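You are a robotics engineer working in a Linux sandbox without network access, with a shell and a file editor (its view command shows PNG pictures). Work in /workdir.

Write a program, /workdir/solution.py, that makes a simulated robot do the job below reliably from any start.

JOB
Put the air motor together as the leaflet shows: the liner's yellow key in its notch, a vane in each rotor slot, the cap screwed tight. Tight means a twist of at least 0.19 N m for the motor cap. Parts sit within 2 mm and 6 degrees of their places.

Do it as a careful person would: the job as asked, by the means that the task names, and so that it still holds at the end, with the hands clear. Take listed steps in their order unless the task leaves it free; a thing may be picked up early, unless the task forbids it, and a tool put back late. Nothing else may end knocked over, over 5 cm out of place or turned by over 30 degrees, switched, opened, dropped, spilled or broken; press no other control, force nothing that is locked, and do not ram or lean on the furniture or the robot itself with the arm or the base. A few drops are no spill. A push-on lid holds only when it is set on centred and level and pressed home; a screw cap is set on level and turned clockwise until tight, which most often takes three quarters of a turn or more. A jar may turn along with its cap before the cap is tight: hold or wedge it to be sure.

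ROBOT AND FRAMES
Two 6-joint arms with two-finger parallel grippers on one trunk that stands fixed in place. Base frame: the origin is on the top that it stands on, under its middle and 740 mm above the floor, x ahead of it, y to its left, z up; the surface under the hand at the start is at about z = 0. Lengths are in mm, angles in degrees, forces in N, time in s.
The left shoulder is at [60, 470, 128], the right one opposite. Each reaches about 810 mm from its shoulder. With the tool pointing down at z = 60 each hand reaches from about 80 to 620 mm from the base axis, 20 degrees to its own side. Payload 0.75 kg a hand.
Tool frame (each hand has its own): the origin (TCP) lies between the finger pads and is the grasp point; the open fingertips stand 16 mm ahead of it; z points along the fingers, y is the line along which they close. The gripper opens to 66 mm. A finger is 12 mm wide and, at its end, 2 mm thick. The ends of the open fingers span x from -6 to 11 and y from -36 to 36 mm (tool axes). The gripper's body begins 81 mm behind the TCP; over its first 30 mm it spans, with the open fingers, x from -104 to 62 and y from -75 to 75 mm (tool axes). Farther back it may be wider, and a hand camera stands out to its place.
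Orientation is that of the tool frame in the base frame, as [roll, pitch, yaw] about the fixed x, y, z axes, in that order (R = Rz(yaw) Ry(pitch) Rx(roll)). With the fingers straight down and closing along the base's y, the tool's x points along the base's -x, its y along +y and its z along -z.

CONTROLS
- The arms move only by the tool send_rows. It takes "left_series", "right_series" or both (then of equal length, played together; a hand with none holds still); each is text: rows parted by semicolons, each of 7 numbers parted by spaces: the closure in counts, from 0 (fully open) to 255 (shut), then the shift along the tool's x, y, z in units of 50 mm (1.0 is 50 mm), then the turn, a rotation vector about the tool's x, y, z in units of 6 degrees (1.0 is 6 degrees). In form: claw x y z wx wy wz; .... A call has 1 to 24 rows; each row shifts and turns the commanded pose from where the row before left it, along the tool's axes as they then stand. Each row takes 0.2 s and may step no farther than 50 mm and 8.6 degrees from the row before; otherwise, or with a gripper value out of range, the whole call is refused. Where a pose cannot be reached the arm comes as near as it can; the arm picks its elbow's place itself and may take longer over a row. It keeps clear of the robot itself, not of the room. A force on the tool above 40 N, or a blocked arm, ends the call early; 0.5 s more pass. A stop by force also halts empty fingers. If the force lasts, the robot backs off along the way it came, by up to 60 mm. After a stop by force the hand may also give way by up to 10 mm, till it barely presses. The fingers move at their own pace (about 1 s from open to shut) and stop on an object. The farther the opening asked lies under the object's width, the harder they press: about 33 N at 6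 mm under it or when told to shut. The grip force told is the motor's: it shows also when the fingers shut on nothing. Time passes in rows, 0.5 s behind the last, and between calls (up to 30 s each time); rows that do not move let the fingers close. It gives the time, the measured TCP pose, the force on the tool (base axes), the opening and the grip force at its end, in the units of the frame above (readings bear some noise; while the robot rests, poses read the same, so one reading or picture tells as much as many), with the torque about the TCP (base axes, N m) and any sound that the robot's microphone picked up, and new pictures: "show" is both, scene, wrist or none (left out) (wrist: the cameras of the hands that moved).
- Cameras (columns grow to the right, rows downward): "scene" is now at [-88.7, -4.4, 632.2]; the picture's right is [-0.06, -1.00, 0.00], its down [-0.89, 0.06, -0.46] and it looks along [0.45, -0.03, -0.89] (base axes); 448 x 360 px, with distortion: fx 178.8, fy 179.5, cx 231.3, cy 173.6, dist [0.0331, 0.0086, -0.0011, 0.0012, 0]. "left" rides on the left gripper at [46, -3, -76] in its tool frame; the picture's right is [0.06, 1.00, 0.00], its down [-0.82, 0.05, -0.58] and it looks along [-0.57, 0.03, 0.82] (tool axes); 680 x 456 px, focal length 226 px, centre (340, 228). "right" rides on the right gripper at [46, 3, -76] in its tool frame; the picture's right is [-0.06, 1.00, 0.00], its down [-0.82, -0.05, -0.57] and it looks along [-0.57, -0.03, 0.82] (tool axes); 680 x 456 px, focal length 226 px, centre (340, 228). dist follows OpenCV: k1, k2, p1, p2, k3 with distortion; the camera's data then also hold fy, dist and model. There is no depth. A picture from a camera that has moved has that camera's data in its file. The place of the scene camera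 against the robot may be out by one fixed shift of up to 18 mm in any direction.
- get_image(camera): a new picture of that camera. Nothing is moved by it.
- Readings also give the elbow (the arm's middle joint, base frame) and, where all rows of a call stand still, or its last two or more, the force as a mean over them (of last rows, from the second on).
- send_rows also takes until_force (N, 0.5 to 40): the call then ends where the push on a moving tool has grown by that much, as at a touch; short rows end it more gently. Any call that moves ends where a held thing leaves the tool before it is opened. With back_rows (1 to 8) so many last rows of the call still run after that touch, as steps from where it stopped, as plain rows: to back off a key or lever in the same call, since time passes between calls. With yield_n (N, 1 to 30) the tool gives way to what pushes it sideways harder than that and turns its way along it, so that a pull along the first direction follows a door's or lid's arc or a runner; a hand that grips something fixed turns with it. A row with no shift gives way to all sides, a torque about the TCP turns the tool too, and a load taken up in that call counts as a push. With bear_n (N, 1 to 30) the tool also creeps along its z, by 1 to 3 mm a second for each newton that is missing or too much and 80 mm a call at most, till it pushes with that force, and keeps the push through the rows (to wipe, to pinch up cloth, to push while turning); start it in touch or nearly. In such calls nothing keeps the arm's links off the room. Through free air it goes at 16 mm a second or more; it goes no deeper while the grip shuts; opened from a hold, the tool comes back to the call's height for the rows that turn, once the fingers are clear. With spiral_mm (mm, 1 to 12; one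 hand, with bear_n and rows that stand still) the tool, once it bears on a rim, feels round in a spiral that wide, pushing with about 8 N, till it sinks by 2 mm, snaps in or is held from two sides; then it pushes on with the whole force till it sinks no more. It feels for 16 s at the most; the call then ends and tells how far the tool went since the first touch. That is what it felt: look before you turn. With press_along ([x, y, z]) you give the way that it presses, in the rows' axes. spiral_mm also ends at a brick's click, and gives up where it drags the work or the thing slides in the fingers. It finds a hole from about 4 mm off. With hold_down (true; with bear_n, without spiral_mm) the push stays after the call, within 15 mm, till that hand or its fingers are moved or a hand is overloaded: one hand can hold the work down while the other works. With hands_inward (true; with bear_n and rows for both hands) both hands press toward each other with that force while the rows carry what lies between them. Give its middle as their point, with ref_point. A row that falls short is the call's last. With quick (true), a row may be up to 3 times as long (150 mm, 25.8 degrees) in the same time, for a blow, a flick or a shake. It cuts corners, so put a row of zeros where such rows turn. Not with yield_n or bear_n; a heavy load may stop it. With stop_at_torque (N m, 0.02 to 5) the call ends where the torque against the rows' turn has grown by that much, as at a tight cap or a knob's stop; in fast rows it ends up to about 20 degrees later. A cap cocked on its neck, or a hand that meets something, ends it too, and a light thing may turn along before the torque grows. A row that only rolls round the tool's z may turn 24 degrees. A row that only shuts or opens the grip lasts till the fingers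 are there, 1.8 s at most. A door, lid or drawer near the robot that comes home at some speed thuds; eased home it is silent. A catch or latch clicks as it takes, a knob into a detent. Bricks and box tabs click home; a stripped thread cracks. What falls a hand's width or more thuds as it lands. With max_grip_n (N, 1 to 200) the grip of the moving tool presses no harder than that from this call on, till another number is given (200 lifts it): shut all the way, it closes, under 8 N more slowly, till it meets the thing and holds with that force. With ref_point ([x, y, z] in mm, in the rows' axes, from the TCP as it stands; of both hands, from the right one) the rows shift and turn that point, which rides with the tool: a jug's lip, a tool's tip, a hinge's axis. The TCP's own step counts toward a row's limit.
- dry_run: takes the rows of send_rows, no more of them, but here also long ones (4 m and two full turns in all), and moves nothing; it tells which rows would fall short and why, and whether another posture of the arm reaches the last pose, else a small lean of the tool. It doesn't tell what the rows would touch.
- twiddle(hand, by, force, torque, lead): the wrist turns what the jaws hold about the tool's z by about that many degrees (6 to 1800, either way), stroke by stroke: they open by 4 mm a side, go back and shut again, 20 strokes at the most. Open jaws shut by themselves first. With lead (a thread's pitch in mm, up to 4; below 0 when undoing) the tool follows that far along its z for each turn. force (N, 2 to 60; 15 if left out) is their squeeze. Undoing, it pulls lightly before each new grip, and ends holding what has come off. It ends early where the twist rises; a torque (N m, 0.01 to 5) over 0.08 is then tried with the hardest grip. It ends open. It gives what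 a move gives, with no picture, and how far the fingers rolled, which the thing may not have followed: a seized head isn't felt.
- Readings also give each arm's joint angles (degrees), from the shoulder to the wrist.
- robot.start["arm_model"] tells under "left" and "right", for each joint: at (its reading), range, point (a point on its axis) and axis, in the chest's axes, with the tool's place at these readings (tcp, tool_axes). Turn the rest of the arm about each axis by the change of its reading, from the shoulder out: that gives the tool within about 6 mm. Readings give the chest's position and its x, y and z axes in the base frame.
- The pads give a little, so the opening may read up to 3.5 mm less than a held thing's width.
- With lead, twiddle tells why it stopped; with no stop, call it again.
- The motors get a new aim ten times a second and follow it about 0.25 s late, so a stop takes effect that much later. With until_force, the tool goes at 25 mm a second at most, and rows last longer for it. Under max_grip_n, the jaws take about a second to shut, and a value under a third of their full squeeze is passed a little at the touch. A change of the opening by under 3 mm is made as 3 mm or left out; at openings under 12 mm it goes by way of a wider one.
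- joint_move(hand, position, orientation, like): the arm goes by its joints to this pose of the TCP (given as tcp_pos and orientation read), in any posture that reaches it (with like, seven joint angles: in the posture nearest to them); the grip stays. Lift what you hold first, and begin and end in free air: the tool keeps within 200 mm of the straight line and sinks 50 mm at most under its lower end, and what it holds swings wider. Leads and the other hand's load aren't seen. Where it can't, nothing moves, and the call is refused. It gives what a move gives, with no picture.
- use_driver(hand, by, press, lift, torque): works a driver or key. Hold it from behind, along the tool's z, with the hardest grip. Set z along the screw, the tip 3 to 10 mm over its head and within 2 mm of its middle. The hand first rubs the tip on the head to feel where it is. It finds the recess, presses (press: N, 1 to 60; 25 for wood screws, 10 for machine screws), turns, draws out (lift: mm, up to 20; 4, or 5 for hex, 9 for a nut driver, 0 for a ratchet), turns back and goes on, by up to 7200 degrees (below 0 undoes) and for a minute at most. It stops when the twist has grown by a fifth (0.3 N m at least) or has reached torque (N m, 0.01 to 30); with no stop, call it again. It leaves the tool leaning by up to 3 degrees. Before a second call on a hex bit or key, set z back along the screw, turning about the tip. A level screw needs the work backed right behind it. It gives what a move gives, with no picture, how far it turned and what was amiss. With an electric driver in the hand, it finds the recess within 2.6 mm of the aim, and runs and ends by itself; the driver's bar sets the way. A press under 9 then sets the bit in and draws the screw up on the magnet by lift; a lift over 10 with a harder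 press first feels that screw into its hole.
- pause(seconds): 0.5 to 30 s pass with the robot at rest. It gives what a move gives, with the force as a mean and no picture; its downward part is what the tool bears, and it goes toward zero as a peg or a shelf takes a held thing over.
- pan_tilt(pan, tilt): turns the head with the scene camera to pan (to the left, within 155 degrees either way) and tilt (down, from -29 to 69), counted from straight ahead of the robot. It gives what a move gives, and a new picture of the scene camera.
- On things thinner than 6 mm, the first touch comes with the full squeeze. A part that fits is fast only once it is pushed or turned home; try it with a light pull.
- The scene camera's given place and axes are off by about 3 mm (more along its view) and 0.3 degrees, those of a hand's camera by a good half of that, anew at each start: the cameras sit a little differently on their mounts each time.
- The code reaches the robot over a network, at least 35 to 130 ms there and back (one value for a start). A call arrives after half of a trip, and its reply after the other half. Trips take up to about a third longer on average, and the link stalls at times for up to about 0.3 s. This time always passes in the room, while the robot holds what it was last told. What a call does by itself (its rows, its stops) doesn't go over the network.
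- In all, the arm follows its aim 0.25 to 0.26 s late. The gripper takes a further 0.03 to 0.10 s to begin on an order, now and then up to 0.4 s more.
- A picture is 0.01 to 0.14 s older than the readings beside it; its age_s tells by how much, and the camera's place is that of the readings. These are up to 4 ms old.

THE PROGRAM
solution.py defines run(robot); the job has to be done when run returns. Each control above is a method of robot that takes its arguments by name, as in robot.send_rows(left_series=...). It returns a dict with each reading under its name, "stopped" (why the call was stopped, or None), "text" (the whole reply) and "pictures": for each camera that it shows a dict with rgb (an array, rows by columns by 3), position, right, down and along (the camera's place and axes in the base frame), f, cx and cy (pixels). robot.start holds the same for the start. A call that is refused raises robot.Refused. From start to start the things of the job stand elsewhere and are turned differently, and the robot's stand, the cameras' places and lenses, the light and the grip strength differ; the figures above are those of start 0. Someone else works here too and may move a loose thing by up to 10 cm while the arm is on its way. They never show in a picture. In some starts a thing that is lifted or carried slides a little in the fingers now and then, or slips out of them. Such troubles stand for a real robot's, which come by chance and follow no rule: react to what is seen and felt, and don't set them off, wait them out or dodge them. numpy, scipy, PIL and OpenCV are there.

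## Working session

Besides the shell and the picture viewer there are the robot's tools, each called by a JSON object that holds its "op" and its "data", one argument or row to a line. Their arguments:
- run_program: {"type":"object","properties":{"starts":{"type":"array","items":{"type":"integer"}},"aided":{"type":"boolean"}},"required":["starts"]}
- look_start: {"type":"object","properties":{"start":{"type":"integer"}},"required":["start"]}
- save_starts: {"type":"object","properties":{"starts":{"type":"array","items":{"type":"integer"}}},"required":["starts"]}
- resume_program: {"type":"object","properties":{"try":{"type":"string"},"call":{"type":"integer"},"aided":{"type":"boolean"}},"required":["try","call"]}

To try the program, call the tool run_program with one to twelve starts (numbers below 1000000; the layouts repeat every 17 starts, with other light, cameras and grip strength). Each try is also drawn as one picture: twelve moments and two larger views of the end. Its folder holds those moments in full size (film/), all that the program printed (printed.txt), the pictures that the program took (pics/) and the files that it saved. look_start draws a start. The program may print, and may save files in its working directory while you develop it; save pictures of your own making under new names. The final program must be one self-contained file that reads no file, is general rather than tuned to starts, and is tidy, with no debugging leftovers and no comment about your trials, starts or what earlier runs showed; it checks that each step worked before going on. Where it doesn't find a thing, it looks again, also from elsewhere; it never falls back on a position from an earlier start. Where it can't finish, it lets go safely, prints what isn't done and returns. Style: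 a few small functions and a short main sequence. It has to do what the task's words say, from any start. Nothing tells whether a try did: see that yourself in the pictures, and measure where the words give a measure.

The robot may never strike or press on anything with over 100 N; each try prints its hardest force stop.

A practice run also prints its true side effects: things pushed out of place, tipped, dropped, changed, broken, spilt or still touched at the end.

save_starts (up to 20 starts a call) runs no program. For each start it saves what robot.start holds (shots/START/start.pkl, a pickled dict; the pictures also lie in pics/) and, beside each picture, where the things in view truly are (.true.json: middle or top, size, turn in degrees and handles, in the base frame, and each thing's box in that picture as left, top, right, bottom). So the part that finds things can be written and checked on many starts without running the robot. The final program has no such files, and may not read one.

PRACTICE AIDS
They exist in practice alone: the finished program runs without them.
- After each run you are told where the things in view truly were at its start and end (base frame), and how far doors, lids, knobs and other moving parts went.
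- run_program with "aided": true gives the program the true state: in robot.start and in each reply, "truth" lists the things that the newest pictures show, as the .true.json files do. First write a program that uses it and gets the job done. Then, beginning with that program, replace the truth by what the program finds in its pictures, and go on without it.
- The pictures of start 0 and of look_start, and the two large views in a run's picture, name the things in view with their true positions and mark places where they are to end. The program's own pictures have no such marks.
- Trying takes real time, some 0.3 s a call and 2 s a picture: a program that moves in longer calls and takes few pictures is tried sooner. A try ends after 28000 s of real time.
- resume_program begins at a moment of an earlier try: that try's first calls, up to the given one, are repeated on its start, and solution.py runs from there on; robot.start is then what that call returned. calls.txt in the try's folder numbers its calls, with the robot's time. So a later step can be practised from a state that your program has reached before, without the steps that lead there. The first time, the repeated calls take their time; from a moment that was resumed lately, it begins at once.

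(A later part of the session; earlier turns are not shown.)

View /workdir/view/a.png

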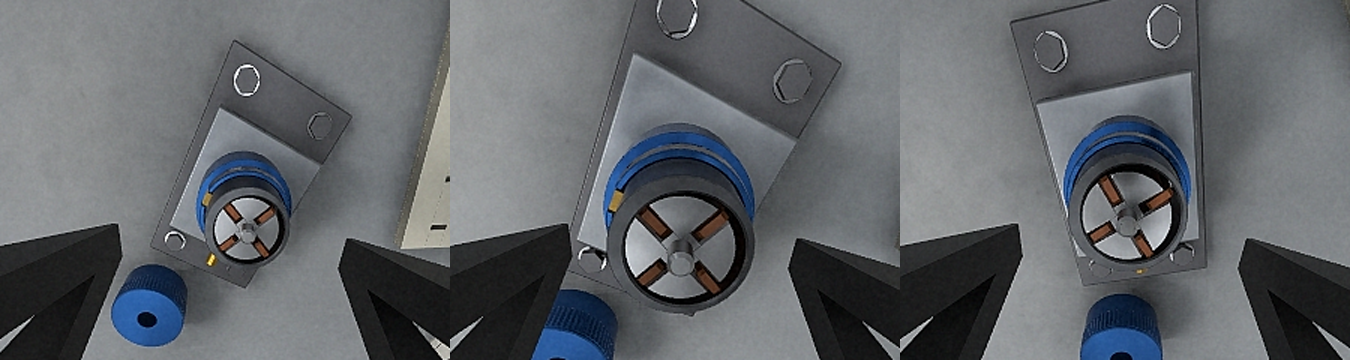

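```bash
cd /workdir; ls src dev; wc -l src/*; cat src/60_work.py
```

```text
dev:
build.sh
cal.py
cnt.py
crops.py
drop.py
ends.py
fall.py
final_039.py
final_044.py
final_049.py
fing.py
fing2.py
fit1.py
gate.py
heldtest.py
heldtest2.py
hmodel.py
housings.json
inside.py
insp.py
jm.py
key.py
kin.py
off.py
pl.py
pmodel.py
q.py
q169.py
q2.py
radial.py
reach.py
refuse.py
res.py
res.tpl
rot.py
rot2.py
rot3.py
sab.py
show.py
src_026
src_034
src_040
src_044
src_049
sum.py
surv.py
survall.py
t1.py
t2.py
t3.py
t4.py
t5.py
tail.py
tq.py
tr.sh
under.py
under2.py
util.py
vane.py
vmeas.py
w2.py
w243.py
why.py
z.py

src:
00_head.py
10_arm.py
20_see.py
30_shapes.py
40_calib.py
45_survey.py
50_plan.py
60_work.py
   78 src/00_head.py
  188 src/10_arm.py
  210 src/20_see.py
  127 src/30_shapes.py
   93 src/40_calib.py
  166 src/45_survey.py
  170 src/50_plan.py
  490 src/60_work.py
 1522 total
# ------------------------------------------------------------------ close looks

def move_along(things, pose):
    """Notes a new pose for the first thing. The others ride with it."""
    move = pose @ inv(things[0].pose)
    for thing in things:
        if thing.pose is not None:
            thing.pose = move @ thing.pose


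def sight_block(bench, view, reach):
    block, others = bench.block, bench.things(bench.block)
    guess = best_match(BLOCK, block.pose @ turn(2, np.array([-3, 0, 3]) * DEG), grid(reach, 1.5), [view], 1.5, others)[1]
    seen = fit(BLOCK, guess, [view], doubt(3, 1.5, 0.1, 3), others)
    trace('  block', round(seen.share, 2), gap(seen.pose, block.pose) * U)
    if seen.share > 0.6:
        move_along(bench.loose([block, *bench.vanes]), seen.pose)


def sight_motor(bench, view, *held):
    """Finds out where this hand sees the housing, and how the rotor stands in it."""
    housing, rotor = bench.housing, bench.rotor
    seen = fit(HOUSING, housing.pose, [view], doubt(0.7, 0.7, 0.02, 0.2), [*bench.things(housing), *held])
    trace('  housing', round(seen.share, 2), gap(seen.pose, housing.pose) * U)
    if seen.share > 0.5:
        move_along([housing, *bench.fitted], seen.pose)
    if rotor in bench.fitted and bench.plate not in (*bench.fitted, *held):
        others, steps = [*bench.things(rotor), *held], 11 if len(bench.fitted) == 1 else 5
        guesses = rotor.pose @ turn(2, np.arange(-steps, steps + 1) * 4 * DEG)
        guess = best_match(ROTOR, guesses, grid(1, 1), [view], 1.2, others)[1]
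        seen = fit(ROTOR, guess, [view], doubt(0.7, 0.3, 0.1, 5), others)
        trace('  rotor', round(seen.share, 2), gap(seen.pose, rotor.pose) * U)
        if seen.share > 0.45:
            move_along([rotor, *(vane for vane in bench.vanes if vane in bench.fitted)], seen.pose)


def lose(thing, why):
    """Counts a part as missing, so that it is looked for anew."""
    thing.misses.append(middle(thing))
    thing.pose = None
    raise Trouble(why)


def accept(thing, seen, least):
    if seen.share < least:
        lose(thing, f"the {thing.shape.name} is not where it was")
    thing.pose = seen.pose


def look_around(bench, point):
    """Close pictures of a point from three sides."""
    arm, views = bench.nearest_arm(point), []
    arm.grip(OPEN)
    for yaw in (0, -110, 110, 55, -55):
        q = viewpoints(arm, [*point[:2], max(point[2], 20)], yaw, 20, 95)
        q = q[crowding(bench, arm, q, OPEN, []) < 2]
        if len(q) and len(views) < 3:
            travel(bench, arm, arm.tool(q[0]))
            views.append(arm.look())
            trace('  around', yaw, shown(arm, 'around', []))
    return views


def likeliest(shape, guesses, shifts, views, others):
    """The best fit near any of these guesses, either way up, and wherever a liner's key points."""
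    guesses = [pose for _, pose in matches(shape, guesses, shifts, views, 2.0, others)[:6]]
    if shape.name not in EITHER_WAY_UP:
        guesses.append(guesses[0] @ turned_over(shape))
    if shape is LINER:
        guesses += [best_match(KEY, guess @ spins(3), grid(2, 1), views, 1.2, others)[1] for guess in guesses[::6]]
    fits = [fit(shape, guess, views, doubt(3, 1, 2 if aslant(guess, 3) else 0.3, 10), others, FAR_FIT)
            for guess in guesses]
    trace('   fits', np.array([f.share for f in fits]), [int(f.proof) for f in fits])
    return max(fits, key=lambda seen: seen.proof)


def inspect(bench, thing):
    """Finds out how a loose part stands, lies or leans on something."""
    shape, others = thing.shape, bench.things(thing)
    try:
        views = [] if shape is VANE else look_around(bench, midpoint(thing))
    except Trouble as trouble:
        lose(thing, trouble)
    if not views:
        return
    rests = shift(*middle(thing)) @ shape.rests if on_table(thing) else []
    seen = likeliest(shape, [thing.pose, *rests], grid(24, 2), views, others)
    if seen.share < 0.6:
        pivot = shift(*midpoint(Thing(shape, seen.pose)))
        leaning = likeliest(shape, pivot @ LEANS @ inv(pivot) @ seen.pose, grid(10, 2, (0, 4, 8, 12)), views, others)
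        seen = leaning if leaning.share > seen.share + 0.1 else seen
    trace('  inspect', shape.name, np.array([seen.share]), seen.proof, gap(seen.pose, thing.pose) * U, 'tilt', round(tilt(seen.pose) / DEG), shown(bench.nearest_arm(middle(thing)), 'inspect', [(shape, seen.pose)], look=True))
    accept(thing, seen, 0.35)


def sight(bench, arm, thing, reach):
    """Finds out where this hand sees a loose part, within that reach of where it is expected."""
    view, shape, others = arm.look(), thing.shape, bench.things(thing)
    if shape is VANE:
        sight_block(bench, view, 2 * reach)
    guess = best_match(shape, [thing.pose], grid(reach, 0.75), [view], 1.2, others)[1]
    spread = doubt(1, 0.4, 0.5, 0.5) if shape is VANE else doubt(3, 1, 1.5 if aslant(guess) else 0.3, 5)
    seen = fit(shape, guess, [view], spread, others)
    trace('  sight', shape.name, round(seen.share, 2), gap(seen.pose, thing.pose) * U, shown(arm, 'sight', [(shape, seen.pose)]))
    accept(thing, seen, 0.38)


def sight_held(bench, thing):
    """Finds out how the part sits in the fingers, in which it may have slid or swivelled."""
    arm, shape, others = thing.arm, thing.shape, bench.things()
    view, tool = arm.look(), arm.tool()
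    if not holds(arm, thing.width):
        raise Trouble(f"the {shape.name} has slipped out")
    steps = [1, 0.5, 1, 0, 0, 0] if shape is VANE else [1.5, 0.5, 1.5, 0.6 * DEG, 3 * DEG, 2 * DEG]
    spread = np.diag(steps) @ np.kron(np.eye(2), tool[:3, :3].T)
    seen = fit(shape, tool @ thing.held, [view], spread, others)
    if shape is not VANE:  # a vane shows edge-on, which tells no more than where its end is
        slips = tool @ PAD @ turn(1, np.arange(-24, 25, 4) * DEG) @ inv(PAD) @ thing.held
        guesses = matches(shape, slips, grid(8, 1)[:, [0, 2, 1]] @ tool[:3, :3].T, [view], 1.5, others)
        slipped = max((fit(shape, guess, [view], spread, others) for _, guess in guesses), key=lambda one: one.proof)
        seen = slipped if slipped.proof > seen.proof + 20 else seen
    trace('  held', shape.name, round(seen.share, 2), gap(inv(tool) @ seen.pose, thing.held) * U, 'w', arm.width(), shown(arm, 'held', [(shape, seen.pose)]))
    if shape is not VANE and seen.share < 0.3:
        raise Trouble(f"the {shape.name} can't be made out in the fingers")
    thing.held, thing.pose = inv(tool) @ seen.pose, seen.pose
    return view


def seated(bench, arm, thing):
    """Whether a part that was let go shows in its seat. If not, notes where it shows instead."""
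    view, heights = arm.look(), np.arange(-2, 16, 0.5)
    sight_motor(bench, view)
    score, pose = best_match(thing.shape, [thing.pose], grid(0.7, 0.7, heights), [view], 1.0, bench.things(thing))
    trace(' done', thing.shape.name, round(score, 2), 'height', round(pose[2, 3] - thing.pose[2, 3], 1), shown(arm, 'done', [(thing.shape, thing.pose)]))
    if score > 0.2 and (thing.shape is VANE or pose[2, 3] <= thing.pose[2, 3] + 5):
        return True
    thing.pose = pose
    return False


# ------------------------------------------------------------------ taking a part

def holds(arm, width):
    return arm.claw == 255 and max(width - 4.5, 0.9) < arm.width() < width + 2


def find(bench, thing):
    if thing.pose is None or not all_in_place(bench):
        survey(bench)
    if thing.pose is None:
        raise Trouble(f"the {thing.shape.name} was not found")
    inspect(bench, thing)


def just_above(thing, grip):
    """The tool's pose for a grip, raised until the fingers are clear of the part."""
    shape = thing.shape
    return shift(z=shape.width / 2 + 15 if aslant(thing.pose) else shape.top - shape.hold + 6) @ thing.pose @ grip


def approach(bench, thing, goals):
    """Brings an open hand above a part, looking and planning until both agree. Gives the hand and its grip."""
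    for looks in range(6):
        if looks < 4:
            cost, arm, thing.pose, grip, thing.width = plan(bench, thing, thing.pose, goals)
        if np.isinf(cost):
            lose(thing, f"no hand can get at the {thing.shape.name}")
        stand = arm.backed(just_above(thing, grip), RUN_UP)
        trace(' plan', thing.shape.name, round(cost, 2), arm.side, 'lean', round(np.arcsin(stand[2, 0]) / -DEG), 'q', arm.solve(thing.pose @ grip) / DEG)
        if looks and norm(gap(stand, arm.tool(arm.aim)) * [1, 1, 0.3, 40, 40, 40]) < 12:
            return arm, grip
        arm.grip(opening(thing.width))
        travel(bench, arm, stand)
        sight(bench, arm, thing, 6)
    raise Trouble(f"the {thing.shape.name} won't show clearly")


def close_in(bench, arm, thing, grip):
    """Whether the open fingers got down round the part, after a last look from just above it."""
    for _ in range(3):
        run_down(arm, just_above(thing, grip), PAD[:, 3])
        sight(bench, arm, thing, 3)
        trace('  above', gap(just_above(thing, grip), arm.tool()) * U)
        if norm(gap(thing.pose @ grip, arm.tool())[:2]) < 3:
            return arm.ease(thing.pose @ grip, PAD[:, 3])[2] > -2.5
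        rise(arm)
    return False


def take(bench, thing, goals):
    arm, grip = approach(bench, thing, goals)
    if not close_in(bench, arm, thing, grip):
        raise Trouble(f"the fingers did not get round the {thing.shape.name}")
    arm.grip(0)
    trace('  grip', arm.width(), arm.reading[arm.side + '_grip_force'], gap(arm.tool(), thing.pose @ grip) * U)
    if not holds(arm, thing.width):
        raise Trouble(f"the fingers missed the {thing.shape.name}")
    held = inv(arm.tool()) @ thing.pose
    off_middle = carry(held, centre(thing.shape)[None])[0, 1]
    thing.arm, thing.held = arm, shift(y=-off_middle) @ held
    if on_table(thing):
        thing.taken_from = thing.pose
    arm.lift(28)
    view = sight_held(bench, thing)
    if thing.shape is VANE:
        sight_block(bench, view, 9)


# ------------------------------------------------------------------ putting a part

ENTRY = {"rotor": 9.8, "liner": 33.5, "vane": 33.4, "end plate": 9.2, "cap": 34}  # how far above its seat a part enters
RELEASE = {"rotor": 0, "liner": 0, "vane": 14, "end plate": 0, "cap": -1}  # and how far above it the fingers open


def seats(bench, thing):
    """The poses in which a part may end."""
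    housing = bench.housing.pose
    if thing.shape is ROTOR:  # slots aslant to the arm that brings the vanes, so that it can lean along each
        slants = turn(2, bearing(bench.arms[0], housing[:, 3]) + np.array([38, 45, 52]) * DEG)[:, None] @ QUARTERS
        return shift(*housing[:3, 3] + [0, 0, FLOOR - 9.8]) @ slants.reshape(-1, 4, 4)
    if thing.shape is LINER:
        return housing @ shift(z=FLOOR) @ spins(360)
    if thing.shape is VANE:
        return bench.rotor.pose @ QUARTERS[bench.vanes.index(thing)] @ shift(11.9, 0, 9.8) @ spins(180)
    if thing.shape is PLATE:
        return shift(*(bench.rotor.pose - housing)[:2, 3]) @ housing @ shift(z=LINER_TOP) @ spins(15)
    return housing @ shift(z=CAP_ON) @ spins(15)


def line_up(bench, thing):
    """Brings the held part to just above where it enters, and gives its seat."""
    arm, above = thing.arm, shift(z=ENTRY[thing.shape.name] + 2)
    for _ in range(3):
        rise(arm)
        travel(bench, arm, arm.backed(above @ best_goal(bench, thing, seats(bench, thing)) @ inv(thing.held), RUN_UP))
        sight_motor(bench, sight_held(bench, thing), thing)
        seat = best_goal(bench, thing, seats(bench, thing))
        run_down(arm, above @ seat @ inv(thing.held), thing.held[:, 3])
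        sight_held(bench, thing)
        miss = gap(above @ seat, thing.pose)
        trace('  gate', miss * U, 'q', arm.joints() / DEG)
        if norm(miss[:2]) < 1.3 and norm(miss[3:]) < 2.5 * DEG:
            break
    return seat


def lower(bench, thing, pose, tolerance=3):
    """Eases the held part down to a pose, with a wiggle if it catches, and stops pressing there."""
    arm, goal, point = thing.arm, pose @ inv(thing.held), thing.held[:, 3]
    lag, free = arm.aim - arm.joints(), arm.sag()
    if arm.ease(goal, point)[2] < -tolerance:
        trace('  WIGGLE', shown(arm, 'wiggle', [(thing.shape, pose)], look=True))
        arm.wiggle(8 * DEG)
        arm.ease(goal, point, free + 13 - arm.sag())
        sight_held(bench, thing)
        if gap(pose, thing.pose)[2] < -tolerance:
            raise Trouble(f"the {thing.shape.name} does not go in")
    arm.play([arm.joints() + lag])


def let_go(thing, pose):
    arm, thing.arm, thing.pose = thing.arm, None, pose
    arm.grip(min(thing.width + 12, OPEN))
    arm.lift(34)


def set_down(bench, thing, pose):
    """Puts the held part on the table, by touch."""
    arm, gate = thing.arm, shift(z=16) @ pose @ inv(thing.held)
    travel(bench, arm, arm.backed(gate, RUN_UP))
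    run_down(arm, gate, thing.held[:, 3])
    lower(bench, thing, shift(z=-2) @ pose, np.inf)
    let_go(thing, pose)
    park(arm)


def put_back(bench, things):
    """Sets down whichever of these things is still held: where it came from, or where there is more room."""
    for thing in things:
        if thing.arm is not None:
            thing.pose = thing.taken_from
            moves = [np.eye(4)] if thing.shape is VANE else [np.eye(4), *roomy_moves(bench, thing)]
            set_down(bench, thing, best_goal(bench, thing, np.array(moves) @ thing.pose))


def relocate(bench, thing, moves):
    take(bench, thing, lambda pose: moves @ pose)
    set_down(bench, thing, best_goal(bench, thing, moves @ thing.taken_from))


def make_room(bench, thing):
    """Moves other parts away from one that no hand can get at."""
    for other in bench.loose([bench.cap, bench.plate, bench.liner]):
        near = other is not thing and other.pose is not None and norm(middle(other) - middle(thing)) < 100
        if near and np.isinf(plan(bench, thing, thing.pose, lambda pose: pose[None]).effort):
            inspect(bench, other)
            relocate(bench, other, roomy_moves(bench, other))
            find(bench, thing)


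def fetch(bench, thing, goals):
    """Takes a part for one of these goals, by way of a better spot if it lies awkwardly."""
    if thing.shape is not VANE and plan(bench, thing, thing.pose, lambda _: goals).effort > AWKWARD:
        relocate(bench, thing, stopovers(bench, thing, lambda _: goals))
        inspect(bench, thing)
    take(bench, thing, lambda _: goals)


def tip(bench, thing, angle):
    """Sets a part down tipped by this angle: upright, on its side or upside down."""
    length = 2 * centre(thing.shape)[2]
    height = thing.shape.width if angle == 90 else length
    rests = tipped(angle, height / 2, length, roomy_spots(bench, thing), spins(15))
    fetch(bench, thing, rests)
    set_down(bench, thing, best_goal(bench, thing, rests))
    inspect(bench, thing)


def install(bench, thing):
    """Takes a part to its seat. One that has fallen over is first stood up, by quarter turns."""
    put_back(bench, [other for other in bench.parts if other is not thing])
    if thing.arm is None:
        find(bench, thing)
        make_room(bench, thing)
        for _ in range(4):
            if thing.shape.name not in EITHER_WAY_UP and tilt(thing.pose) > 45 * DEG:
                tip(bench, thing, 0 if aslant(thing.pose) else 90)
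        fetch(bench, thing, seats(bench, thing))
    arm, seat = thing.arm, line_up(bench, thing)
    lower(bench, thing, shift(z=RELEASE[thing.shape.name]) @ seat)
    let_go(thing, seat)
    bench.fitted.append(thing)
    if not seated(bench, arm, thing):
        bench.fitted.remove(thing)
        inspect(bench, thing)
        take(bench, thing, lambda _: seats(bench, thing))
        raise Trouble(f"the {thing.shape.name} did not sit right")
    park(arm)


# ------------------------------------------------------------------ turning the rotor and the cap

def stroke(bench, arm, grip):
    """The angles through which the last joint can turn with the hand at this pose on the motor."""
    q = np.tile(arm.solve(grip), (29, 1))
    q[:, 5] = np.linspace(-140, 140, 29) * DEG
    free = np.isfinite(effort(bench, arm, arm.tool(q), OPEN, bench.fitted))
    span = max((list(run) for able, run in groupby(range(29), free.item) if able), key=len, default=[])
    return q[span, 5]


def straddle(bench, thing, height):
    """Lowers open fingers round a fitted part, along its axis. Gives the arm and the ends of its stroke."""
    arm, tip = bench.nearest_arm(bench.housing.pose[:, 3]), np.array([0, 0, 15, 1])
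    grips = downward(np.arange(0, 360, 15) * DEG) @ shift(z=-height - tip[2])
    span = stroke(bench, arm, thing.pose @ grips[0])
    trace(' straddle', arm.side, span[[0, -1]] / DEG, arm.solve(thing.pose @ grips[0]) / DEG)
    if len(span) < 7:
        raise Trouble(f"there is no room to turn the {thing.shape.name}")
    grip = grips[np.argmin(np.abs(arm.solve(thing.pose @ grips)[:, 5] - span.mean()))]
    arm.grip(OPEN)
    travel(bench, arm, arm.backed(shift(z=21) @ thing.pose @ grip, RUN_UP))
    sight_motor(bench, arm.look())
    run_down(arm, shift(z=21) @ thing.pose @ grip, tip)
    if arm.ease(thing.pose @ grip, tip)[2] < -3:
        raise Trouble(f"the fingers did not get round the {thing.shape.name}")
    return arm, span[0], span[-1]


def askew(bench):
    """By what angle the rotor's slots stand off square to the housing."""
    pose = inv(bench.housing.pose) @ bench.rotor.pose
    return wrapped(np.arctan2(pose[1, 0], pose[0, 0]), 90 * DEG)


def vane_end(view, slot):
    """How far from the rotor's axis the brown of the vane in a slot reaches."""
    radii = np.arange(8, 23, 0.1)
    spots = view.project((slot @ shift(radii, 0, 42.4))[:, :3, 3])
    colours = cv2.remap(view.image, np.float32(spots)[None], None, cv2.INTER_LINEAR)[0]
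    brown = colours[:, RED] / (colours[:, GREY] + 0.25)
    return radii[brown >= min(0.5 * np.percentile(brown, 80), brown.max())].max()


def turn_rotor(bench, rotor):
    """Turns the rotor by its shaft until the liner's narrow side has pushed each vane home, and leaves it square."""
    arm, start, end = straddle(bench, rotor, SHAFT_HOLD)
    trace('  before', askew(bench) / DEG, shown(arm, 'before', [], look=True))
    angle = 270 * DEG + askew(bench) % (90 * DEG)
    strokes = int(np.ceil(angle / (end - start - 10 * DEG)))
    for _ in range(strokes):
        arm.roll(start)
        arm.roll(start + 10 * DEG)  # takes up the joint's play
        arm.grip(0)
        trace('  shaft', arm.width(), gap(arm.tool() @ shift(z=15), rotor.pose)[:3])
        if not holds(arm, SHAFT):
            raise Trouble("the fingers missed the rotor's shaft")
        twist = arm.roll(arm.aim[5] + angle / strokes)
        trace('  turned', twist, gap(arm.tool() @ shift(z=15), rotor.pose)[:3], arm.reading[arm.side + '_force'])
        arm.grip(OPEN)
        move_along([rotor, *bench.vanes], rotor.pose @ turn(2, -angle / strokes))
    arm.lift(30)
    view = arm.look()
    sight_motor(bench, view)
    ends = [vane_end(view, slot) for slot in rotor.pose @ QUARTERS]
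    trace(' vane ends', np.array(ends), 'askew', round(askew(bench) / DEG, 1), shown(arm, 'spun', [(ROTOR, rotor.pose)]), inner_truth(arm))
    if abs(askew(bench)) > 4 * DEG or max(ends) > 19.6:
        raise Trouble("the vanes are not all home")
    park(arm)


def turn_cap(arm, cap, start, end):
    """Turns the cap, stroke by stroke, until it bears well over the twist that is asked for."""
    for _ in range(int(6 * 360 * DEG / (end - start))):
        idle = abs(arm.roll(start))
        arm.grip(0)
        if not holds(arm, CAP.width):
            raise Trouble("the fingers missed the cap")
        twists = [0]
        while arm.aim[5] < end:
            step = (20 if twists[-1] < 0.1 else 5) * DEG
            twists.append(arm.roll(arm.aim[5] + step) - idle)
            cap.turned += step
            if min(twists[-2:]) > 0.3 or min(twists[-12:]) > 0.22:
                trace('  tight', round(cap.turned / DEG), round(idle, 2), np.array(twists))
                return
        trace('  stroke', _, round(idle, 2), np.array(twists), arm.tool()[:3, 3])
        arm.grip(OPEN)
    raise Trouble("the cap turns without getting tight")


def screw_tight(bench, cap):
    arm, start, end = straddle(bench, cap, CAP.hold)
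    turn_cap(arm, cap, start, end)
    if cap.turned < 180 * DEG:
        arm.roll(start)
        cap.turned = 0.0
        raise Trouble("the cap has jammed on its thread")


# ------------------------------------------------------------------ the job

def withdraw(bench):
    """Both hands up and clear, with a part that is still held, or else with open fingers."""
    for arm in bench.arms:
        held = [thing for thing in bench.parts if thing.arm is arm]
        if not held and arm.claw == 255:
            arm.grip(min(arm.width() + 14, OPEN))
        if arm.tool()[2, 3] < 160:
            arm.lift(35)
        park(arm)
        for thing in held:
            if not holds(arm, thing.width):
                thing.arm = thing.pose = None


def insist(bench, step, *arguments, tries=12):
    """Whether a step worked out. After a trouble the hands draw back and try it again."""
    for arm in bench.arms:
        arm.snags = []
    for attempt in range(tries):
        try:
            if attempt:
                withdraw(bench)
            if attempt % 2 == 0:
                put_back(bench, [bench.rotor, bench.liner, bench.plate, bench.cap])
            step(bench, *arguments)
            return True
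        except (Trouble, bench.robot.Refused) as trouble:
            print(f"Trouble: {trouble}.")
            trace('TROUBLE', trouble)
            for arm in bench.arms:
                arm.snags.append(arm.aim)
    return False


def run(robot):
    bench = Bench(robot)
    keep(bench)
    *core, plate, cap = ((f"fit the {part.shape.name}", install, part) for part in bench.parts)
    steps = [("find the housing", calibrate), *core, ("turn the vanes home", turn_rotor, bench.rotor), plate, cap,
             ("screw the cap tight", screw_tight, bench.cap), ("draw the hands back", withdraw)]
    while steps and insist(bench, *steps[0][1:]):
        steps.pop(0)
    if steps:
        insist(bench, withdraw, tries=2)
        insist(bench, put_back, bench.parts, tries=2)
        print("Not done: " + ", ".join(step[0] for step in steps) + ".")
    else:
        print("The air motor is together and its cap is tight.")
```

```bash
cd /workdir; cat src/00_head.py src/10_arm.py src/30_shapes.py
```

```text
"""Puts the air motor together: rotor, liner, four vanes, end plate, cap.

Lengths are in mm and angles in radians. Poses are 4 x 4 matrices in the work frame: the base
frame, tied to the bolted housing, against which each arm and its camera are calibrated first.
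"""
from collections import namedtuple
from functools import lru_cache
from itertools import groupby, product, takewhile

import cv2
import numpy as np
from scipy.ndimage import binary_fill_holes, distance_transform_edt
from scipy.optimize import least_squares, nnls
from scipy.spatial.transform import Rotation

DEG = np.pi / 180
inv, norm = np.linalg.inv, np.linalg.norm


class Trouble(Exception):
    """A step did not work out."""


# ------------------------------------------------------------------ poses

def turn(axis, angle):
    """The pose, or stack of poses, turned about the x (0), y (1) or z (2) axis."""
    angle = np.asarray(angle, float)
    pose = np.tile(np.eye(4), angle.shape + (1, 1))
    i, j = (axis + 1) % 3, (axis + 2) % 3
    pose[..., i, i] = pose[..., j, j] = np.cos(angle)
    pose[..., j, i], pose[..., i, j] = np.sin(angle), -np.sin(angle)
    return pose


def shift(x=0.0, y=0.0, z=0.0):
    place = np.stack(np.broadcast_arrays(x, y, z), -1)
    pose = np.tile(np.eye(4), place.shape[:-1] + (1, 1))
    pose[..., :3, 3] = place
    return pose


def carry(pose, points):
    """Points given in a pose's frame, in the frame around it."""
    return points @ np.swapaxes(pose[..., :3, :3], -1, -2) + pose[..., None, :3, 3]


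def nudged(pose, step):
    """The pose shifted by step[:3] and turned about its origin by step[3:], in outer axes."""
    new = pose.copy()
    new[:3, :3] = cv2.Rodrigues(np.array(step[3:], float))[0] @ pose[:3, :3]
    new[:3, 3] += step[:3]
    return new


def gap(goal, pose):
    """The step that nudges the pose onto the goal."""
    twist = Rotation.from_matrix(goal[:3, :3] @ pose[:3, :3].T).as_rotvec()
    return np.r_[goal[:3, 3] - pose[:3, 3], twist]


def wrapped(angle, period=2 * np.pi):
    return (angle + period / 2) % period - period / 2


def tilt(pose):
    return np.arccos(np.clip(pose[..., 2, 2], -1, 1))


def aslant(pose, degrees=11.5):
    return np.sin(tilt(pose)) > np.sin(degrees * DEG)


def downward(yaw, lean=0.0):
    """Fingers down, the camera behind them as seen along yaw, the fingers leaning forward."""
    return turn(2, yaw) @ turn(1, np.pi - np.asarray(lean))


# ------------------------------------------------------------------ arms

ELBOW, FOREARM, HAND = (59.55, 0.0, 300.0), 300.0, 199.8
LOWEST = np.array([-150, -95, 22, -110, 14, -168]) * DEG
HIGHEST = np.array([150, 66, 165, 110, 122, 168]) * DEG
OPEN = 66.1


class Arm:
    """One arm: its kinematics, its calibration and its moves."""

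    def __init__(self, robot, side):
        self.robot, self.side, self.reading = robot, side, robot.start
        self.sign = 1 if side == "left" else -1
        self.shoulder = np.add(robot.start["chest position"], robot.start["arm_model"][side]["point"][1])
        self.bias = np.zeros(12)  # joint offsets, shift of the base, turn of the camera
        self.white = np.median(robot.start["pictures"][side]["rgb"][:150], (0, 1))
        self.mount = self.find_mount(robot.start["pictures"][side])
        self.sightings = []  # of the housing, for the calibration
        self.snags = []  # postures in which the current step ran into trouble
        self.claw = 0
        self.aim = self.joints()

    def find_mount(self, picture):
        """The camera's pose on the tool, corrected by where it sees the fingertips."""
        given = inv(self.read_pose()) @ camera_pose(picture)
        fingers = Shape("fingers", lambda eye: finger_edges(self.width()), [], [])
        views = [View(picture, given, self.white)]
        guess = best_match(fingers, [np.eye(4)], grid(10, 1, np.arange(-10, 11)), views, 1.2)[1]
        return inv(fit(fingers, guess, views, doubt(2, 2), reaches=(4, 3, 2, 2)).pose) @ given

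    def links(self, q):
        """The poses of elbow, wrist and tool for one set of joint angles or a stack of them."""
        q = np.moveaxis(q, -1, 0)
        elbow = shift(*self.shoulder) @ turn(2, q[0]) @ turn(1, q[1]) @ shift(*ELBOW) @ turn(1, q[2])
        wrist = elbow @ shift(z=FOREARM) @ turn(2, q[3]) @ turn(1, q[4])
        return elbow, wrist, wrist @ turn(2, q[5]) @ shift(z=HAND)

    def angles(self, pose):
        """The joint angles that read as this pose; NaN out of reach."""
        x, y, z = np.moveaxis(pose[..., :3, 3] - HAND * pose[..., :3, 2] - self.shoulder, -1, 0)
        upper, bend = norm(ELBOW), np.arctan2(ELBOW[0], ELBOW[2])
        with np.errstate(invalid="ignore"):
            fold = np.arccos((x * x + y * y + z * z - upper ** 2 - FOREARM ** 2) / (2 * upper * FOREARM))
        rise = np.arctan2(np.hypot(x, y), z) - np.arctan2(FOREARM * np.sin(fold), upper + FOREARM * np.cos(fold))
        swing = np.arctan2(y, x)
        rest = turn(1, -rise - fold) @ turn(2, -swing) @ pose
        return np.stack([swing, rise - bend, fold + bend, np.arctan2(rest[..., 1, 2], rest[..., 0, 2]),
                         tilt(rest), np.arctan2(rest[..., 2, 1], -rest[..., 2, 0])], -1)

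    def read_pose(self):
        pose = shift(*self.reading[self.side + "_tcp_pos"])
        pose[:3, :3] = Rotation.from_euler("xyz", self.reading[self.side + "_orientation"], True).as_matrix()
        return pose

    def joints(self):
        return self.angles(self.read_pose())

    def width(self):
        return self.reading[self.side + "_gripper_width"]

    def tool(self, q=None, bias=None):
        """Where the tool truly is."""
        q = self.joints() if q is None else q
        bias = self.bias if bias is None else bias
        return shift(*bias[6:9]) @ self.links(q + bias[:6])[2]

    def camera(self, q=None, bias=None):
        bias = self.bias if bias is None else bias
        return self.tool(q, bias) @ nudged(np.eye(4), np.r_[0, 0, 0, bias[9:]]) @ self.mount

    def solve(self, pose):
        """The joint angles that truly put the tool at this pose."""
        return self.angles(shift(*-self.bias[6:9]) @ pose) - self.bias[:6]

    def swing(self, q):
        """Goes to these joint angles, all joints together; in two halves if that is refused."""
        pose = self.links(self.reachable(q))[2]
        orientation = Rotation.from_matrix(pose[:3, :3]).as_euler("xyz", True)
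        like = np.insert(q * [-self.sign, 1, 1, -self.sign, 1, -self.sign], 2, 0) / DEG
        try:
            self.note(q, self.robot.joint_move(hand=self.side, position=pose[:3, 3].tolist(),
                                               orientation=orientation.tolist(), like=like.tolist()))
        except self.robot.Refused:
            trace('REFUSED', self.aim / DEG, q / DEG)
            if norm(q - self.aim) < 30 * DEG:
                raise
            self.swing((self.aim + q) / 2)
            self.swing(q)

    def play(self, aims, **options):
        """Sends one row for each set of joint angles."""
        poses = self.links(self.reachable(np.array([self.aim, *aims])))[2]
        steps = [gap(step, np.eye(4)) for step in inv(poses[:-1]) @ poses[1:]]
        rows = [" ".join(f"{v:.5f}" for v in (self.claw, *step[:3] / 50, *step[3:] / (6 * DEG))) for step in steps]
        self.note(aims[-1], self.robot.send_rows(**{self.side + "_series": ";".join(rows)}, **options))

    def reachable(self, q):
        if not np.isfinite(q).all():
            raise Trouble(f"the {self.side} arm can't reach that far")
        return q

    def note(self, aim, reading):
        self.aim, self.reading = aim, reading
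        if reading["stopped"]:
            self.aim = self.joints()
            raise Trouble(f"the {self.side} arm was {reading['stopped']}")

    def grip(self, width):
        self.claw = round(255 * np.clip(1 - width / OPEN, 0, 1))
        self.play([self.aim])

    def slide(self, move, pace=15.0):
        """Moves the tool's aim by this vector, or as far as it reaches, in rows of this length."""
        rows = int(np.clip(np.ceil(norm(move) / pace), 1, 24))
        way = np.outer(np.arange(1, rows + 1) / rows, move)
        aims = self.solve(shift(*way.T) @ self.tool(self.aim))
        self.play([*takewhile(lambda q: within_limits(q, -2 * DEG), aims)] or [self.aim])

    def backed(self, pose, degrees):
        """The pose, shifted to where base, shoulder and elbow still have these degrees to go."""
        q = self.solve(pose)
        there, before = self.links(np.array([q, q - np.r_[degrees, 0, 0, 0] * DEG]))[1][:, :3, 3]
        return shift(*before - there) @ pose

    def sag(self):
        """How far the wrist stays above its aim. It grows as the tool presses on something."""
        return np.diff(self.links(np.array([self.aim, self.joints()]))[1][:, 2, 3])[0]

    def ease(self, goal, point, press=9.0):
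        """Lowers a point of the tool onto its goal, or until the sag has grown by press, and gives
        what is left. No big joint turns back on the way, so that their play stays out."""
        cone = self.reachable(np.column_stack([(goal - self.backed(goal, joint))[:3, 3] for joint in np.eye(3)]))
        weight, free = np.array([1, 1, 0.3]), self.sag()
        for _ in range(24):
            left = (goal - self.tool())[:3] @ point
            trace('   ease', left, 'push', round(self.sag() - free, 1), self.reading[self.side + '_force'])
            if left[2] > -1.2 or self.sag() > free + press:
                break
            self.slide(cone @ nnls(cone * weight[:, None], left * weight * min(0.65, 4.5 / -left[2]))[0])
        return left

    def lift(self, height):
        """Draws the tool straight up. The joints first take up their play, or it would swing."""
        before, start = self.joints(), self.tool()
        sense = np.sign(self.solve(shift(z=5) @ start) - before) * [0, 1, 1, 0, 1, 0]
        for _ in range(20):
            stuck = sense * ((self.joints() - before) * sense < 0.08 * DEG)
            if not stuck.any():
                break
            self.play([self.aim + stuck * [0, 0.35, 0.25, 0, 0.15, 0] * DEG])
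        trace('   slack', _, gap(self.tool(), start) * U)
        self.slide([0, 0, height], 4)
        trace('   lift', gap(self.tool(), start) * U)

    def wiggle(self, twist):
        """Circles the tool's tip by the wrist, and turns it to and fro by this angle."""
        angle = np.linspace(0, 4 * np.pi, 24)
        width = 0.9 * DEG * np.sin(angle / 4)
        wrist = np.column_stack([width * np.cos(angle), width * np.sin(angle), twist * np.sin(angle / 2)])
        self.play(self.aim + np.pad(wrist, ((0, 0), (3, 0))))

    def roll(self, angle):
        """Turns the last joint alone to this angle, and gives the torque against a clockwise turn."""
        goal = np.r_[self.aim[:5], angle]
        self.play([*np.linspace(self.aim, goal, 2 + int(abs(angle - self.aim[5]) / (21 * DEG)))[1:], goal, goal])
        return -self.read_pose()[:3, 2] @ self.reading[self.side + "_torque"]

    def look(self):
        """A picture from the hand, with the fingers left out."""
        self.play([self.aim], show="wrist")
        view = View(self.reading["pictures"][self.side], self.camera(), self.white)
        for side in (1, -1):
            view.cover(carry(self.tool(), finger_outline(self.width(), side)), 3)
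        return view


def within_limits(q, margin=0.0):
    return np.all((q > LOWEST + margin) & (q < HIGHEST - margin), -1)


def camera_pose(picture):
    pose = shift(*picture["position"])
    axes = np.column_stack([picture["right"], picture["down"], picture["along"]])
    pose[:3, :3] = Rotation.from_matrix(axes).as_matrix()
    return pose


# ------------------------------------------------------------------ the things

BLUE, WARM, BROWN, DARK, EITHER = (TINT, -1), (TINT, 1), (RED, -1), (GREY, 1), (GREY, 0)  # inside an edge
NOT_BLUE = WARM
ECCENTRIC = 1.6  # the liner's bore lies off its middle, away from the key
QUARTERS = turn(2, np.arange(4) * 90 * DEG)
SHAFT, SHAFT_HOLD = 7.9, 47.5  # the width of the rotor's shaft, and the height on the rotor at which it is held
FLOOR, RIM, LINER_TOP, CAP_ON = 62.1, 75.0, 96.1, 72.0  # heights in the housing


def housing_edges(eye):
    body = np.vstack([ring(eye, 29.1, 33.5, BLUE), flanks(eye, 29, 32, 62, BLUE), ring(eye, 29.3, 61.7, BLUE, -1),
                      ring(eye, 26.05, RIM, BLUE, -1), ring(eye, 23.75, RIM, NOT_BLUE, 1),
                      ring(eye, 22.7, FLOOR, NOT_BLUE, -1), ring(eye, 5.05, 61.7, DARK)])
    at_notch = (body[:, 0] < -15) & (np.abs(body[:, 1]) < 7) & (body[:, 2] > 60)
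    return np.vstack([rectangle(44.7, 74.5, 9.2, EITHER), moved(rectangle(36.9, 41.1, 32.5, EITHER), shift(-0.5)),
                      body[~at_notch]])


def slot_edges(eye):
    """The dark slot along x: its lips down the rotor's side, and its bevelled mouth at the end in view."""
    up = np.sign(eye[2] - 26.5)
    rows = []
    for side in (1, -1):
        if eye[0] > 17 + 0.15 * abs(eye[1]):
            rows.append(line(*[(16.95, side * 1.7, 41.5), (16.95, side * 1.7, 11.5)][::-side], DARK, 14))
        height = up * (eye[2] - 26.5) - 16.5
        shows = height > 1.7 * (side * eye[1] - 2.7)
        for half, z, kind in [(1.7, 15, DARK), (2.7, 16.7, EITHER)] if shows else [(2.7, 16.7, DARK)]:
            ends = [(x, side * half, 26.5 + up * z) for x in (7, 17)]
            rows.append(line(*ends[::-int(side * up)], kind, 6))
    return np.vstack(rows)


def rotor_edges(eye):
    rims = np.vstack([ring(eye, 17, 43.2, EITHER), ring(eye, 17, 9.8, EITHER)])
    slots = [moved(slot_edges(eye @ quarter[:3, :3]), quarter) for quarter in QUARTERS]
    return np.vstack([rims[np.abs(rims[:, :2]).min(1) > 3], flanks(eye, 17, 10, 43, EITHER), *slots,
                      flanks(eye, 3.95, 43, 52, EITHER), flanks(eye, 3.95, 1, 10, EITHER),
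                      ring(eye, 2.9, 53, EITHER), ring(eye, 2.9, 0, EITHER)])


def key_edges(eye):
    return cuboid(eye, (-25.8, -22.7), (-3.5, 3.5), (0.9, 13), WARM, 0.7)


def liner_edges(eye):
    up = np.sign(eye[2] - 17)
    body = np.vstack([drum(eye, (22.7, 0), (23.0, 33.4), DARK), ring(eye, 19.75, 17 + 15.3 * up, DARK, -1, ECCENTRIC),
                      ring(eye, 19.7, 17 + 17 * up, EITHER, 1, ECCENTRIC)])
    at_key = (body[:, 0] < -20) & (np.abs(body[:, 1]) < 5) & (body[:, 2] < 13)
    return np.vstack([body[~at_key], key_edges(eye)])


def plate_edges(eye):
    return np.vstack([drum(eye, (22.45, 0), (22.7, 9.6), WARM),
                      ring(eye, 11.1, 10.1, BLUE), ring(eye, 11.1, -0.1, BLUE)])


def cap_edges(eye):
    return np.vstack([drum(eye, (29.4, 0.7), (29.2, 43), BLUE), ring(eye, 7.95, 43.4, EITHER)])


def vane_edges(eye):
    return cuboid(eye, (-4.85, 4.85), (-1.4, 1.4), (0, 33), BROWN, 0.7)


def block_edges(eye):
    return rectangle(25, 105, 15, (GREY, -1), 30)


def finger_edges(width):
    rows = []
    for side in (1, -1):
        far, near = np.array([-1.6, side * width / 2, 15.5]), np.array([8.3, side * width / 2, 15.5])
        for a, b in ((far + [-16.3, side * 4.5, -45], far), (far, near),
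                     (near + [0, side * 1.9, 0], near + [4.8, side * 12.6, -24])):
            rows.append(line(*(a, b)[::-side], DARK))
    return np.vstack(rows)


def finger_outline(width, side):
    corners = [(8.6, 0, 16), (-1.3, 0, 16), (-24, 5, -50), (-20, 4, -75), (10, 300, -75), (18, 300, -35), (14, 12, -12)]
    return (np.array(corners) + [0, width / 2, 0]) * [1, side, 1]


def spins(step, span=360):
    return turn(2, np.arange(0, span, step) * DEG)


def tipped(angle, height, length, yaws=spins(15), rolls=np.eye(4)):
    """The ways in which a part may rest, tipped by this angle and with its middle at this height."""
    return (shift(z=height) @ yaws[:, None] @ turn(1, angle * DEG) @ rolls @ shift(z=-length / 2)).reshape(-1, 4, 4)


def resting(width, length, yaws):
    """Upright, upside down and on its side."""
    return np.vstack([yaws, tipped(180, length / 2, length, yaws), tipped(90, width / 2, length)])


def centre(shape):
    return np.array([0, 0, max(solid[3] for solid in shape.tubes + shape.boxes) / 2])


def turned_over(shape):
    return shift(*2 * centre(shape)) @ turn(0, np.pi)


MAST = Shape("mast", None, [(-1, 51, 0, 100), (-1, 35, 0, 700)], [])
WALL = Shape("wall", None, [], [(150, 1000, -50, 1000)])
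BEHIND = shift(600)  # the middle of the wall's box, from the housing: the wall looks just like the table
HOUSING = Shape("housing", housing_edges, [(-1, 29, 0, FLOOR), (23.7, 26, FLOOR, RIM)],
                [(45, 75, 0, 9), (37, 41, 0, 32)])
BLOCK = Shape("vane block", block_edges, [], [(25, 105, 0, 15)], spins(4, 180))
ROTOR = Shape("rotor", rotor_edges, [(-1, 17, 11.3, 41.7), (-1, 4, 0, 53)], [],
              np.vstack([spins(10, 90), tipped(35.5, 23.4, 53, rolls=spins(15, 90)),
                         tipped(90, 17, 53, spins(15, 180), spins(15, 90))]), 34, 31, 43)
LINER = Shape("liner", liner_edges, [(20.5, 22.8, 0, 34)], [], resting(45.6, 34, spins(10)), 45.6, 21, 34)
KEY = Shape("key", key_edges, LINER.tubes, [])
VANE = Shape("vane", vane_edges, [], [(5, 1.5, 0, 33)], None, 3, 24, 33)
PLATE = Shape("end plate", plate_edges, [(5, 22.7, 0, 10)], [],
              np.vstack([spins(360), tipped(90, 22.7, 10, spins(15, 180))]), 45.4, 3, 10)
CAP = Shape("cap", cap_edges, [(7.8, 29.3, 0, 43)], [], resting(58.6, 43, spins(360)), 58.6, 28, 43)
LEANS = np.vstack([spins(30) @ turn(1, angle * DEG) @ inv(spins(30)) for angle in (7, 14, 21, 28)])
EITHER_WAY_UP = "rotor", "end plate"
```

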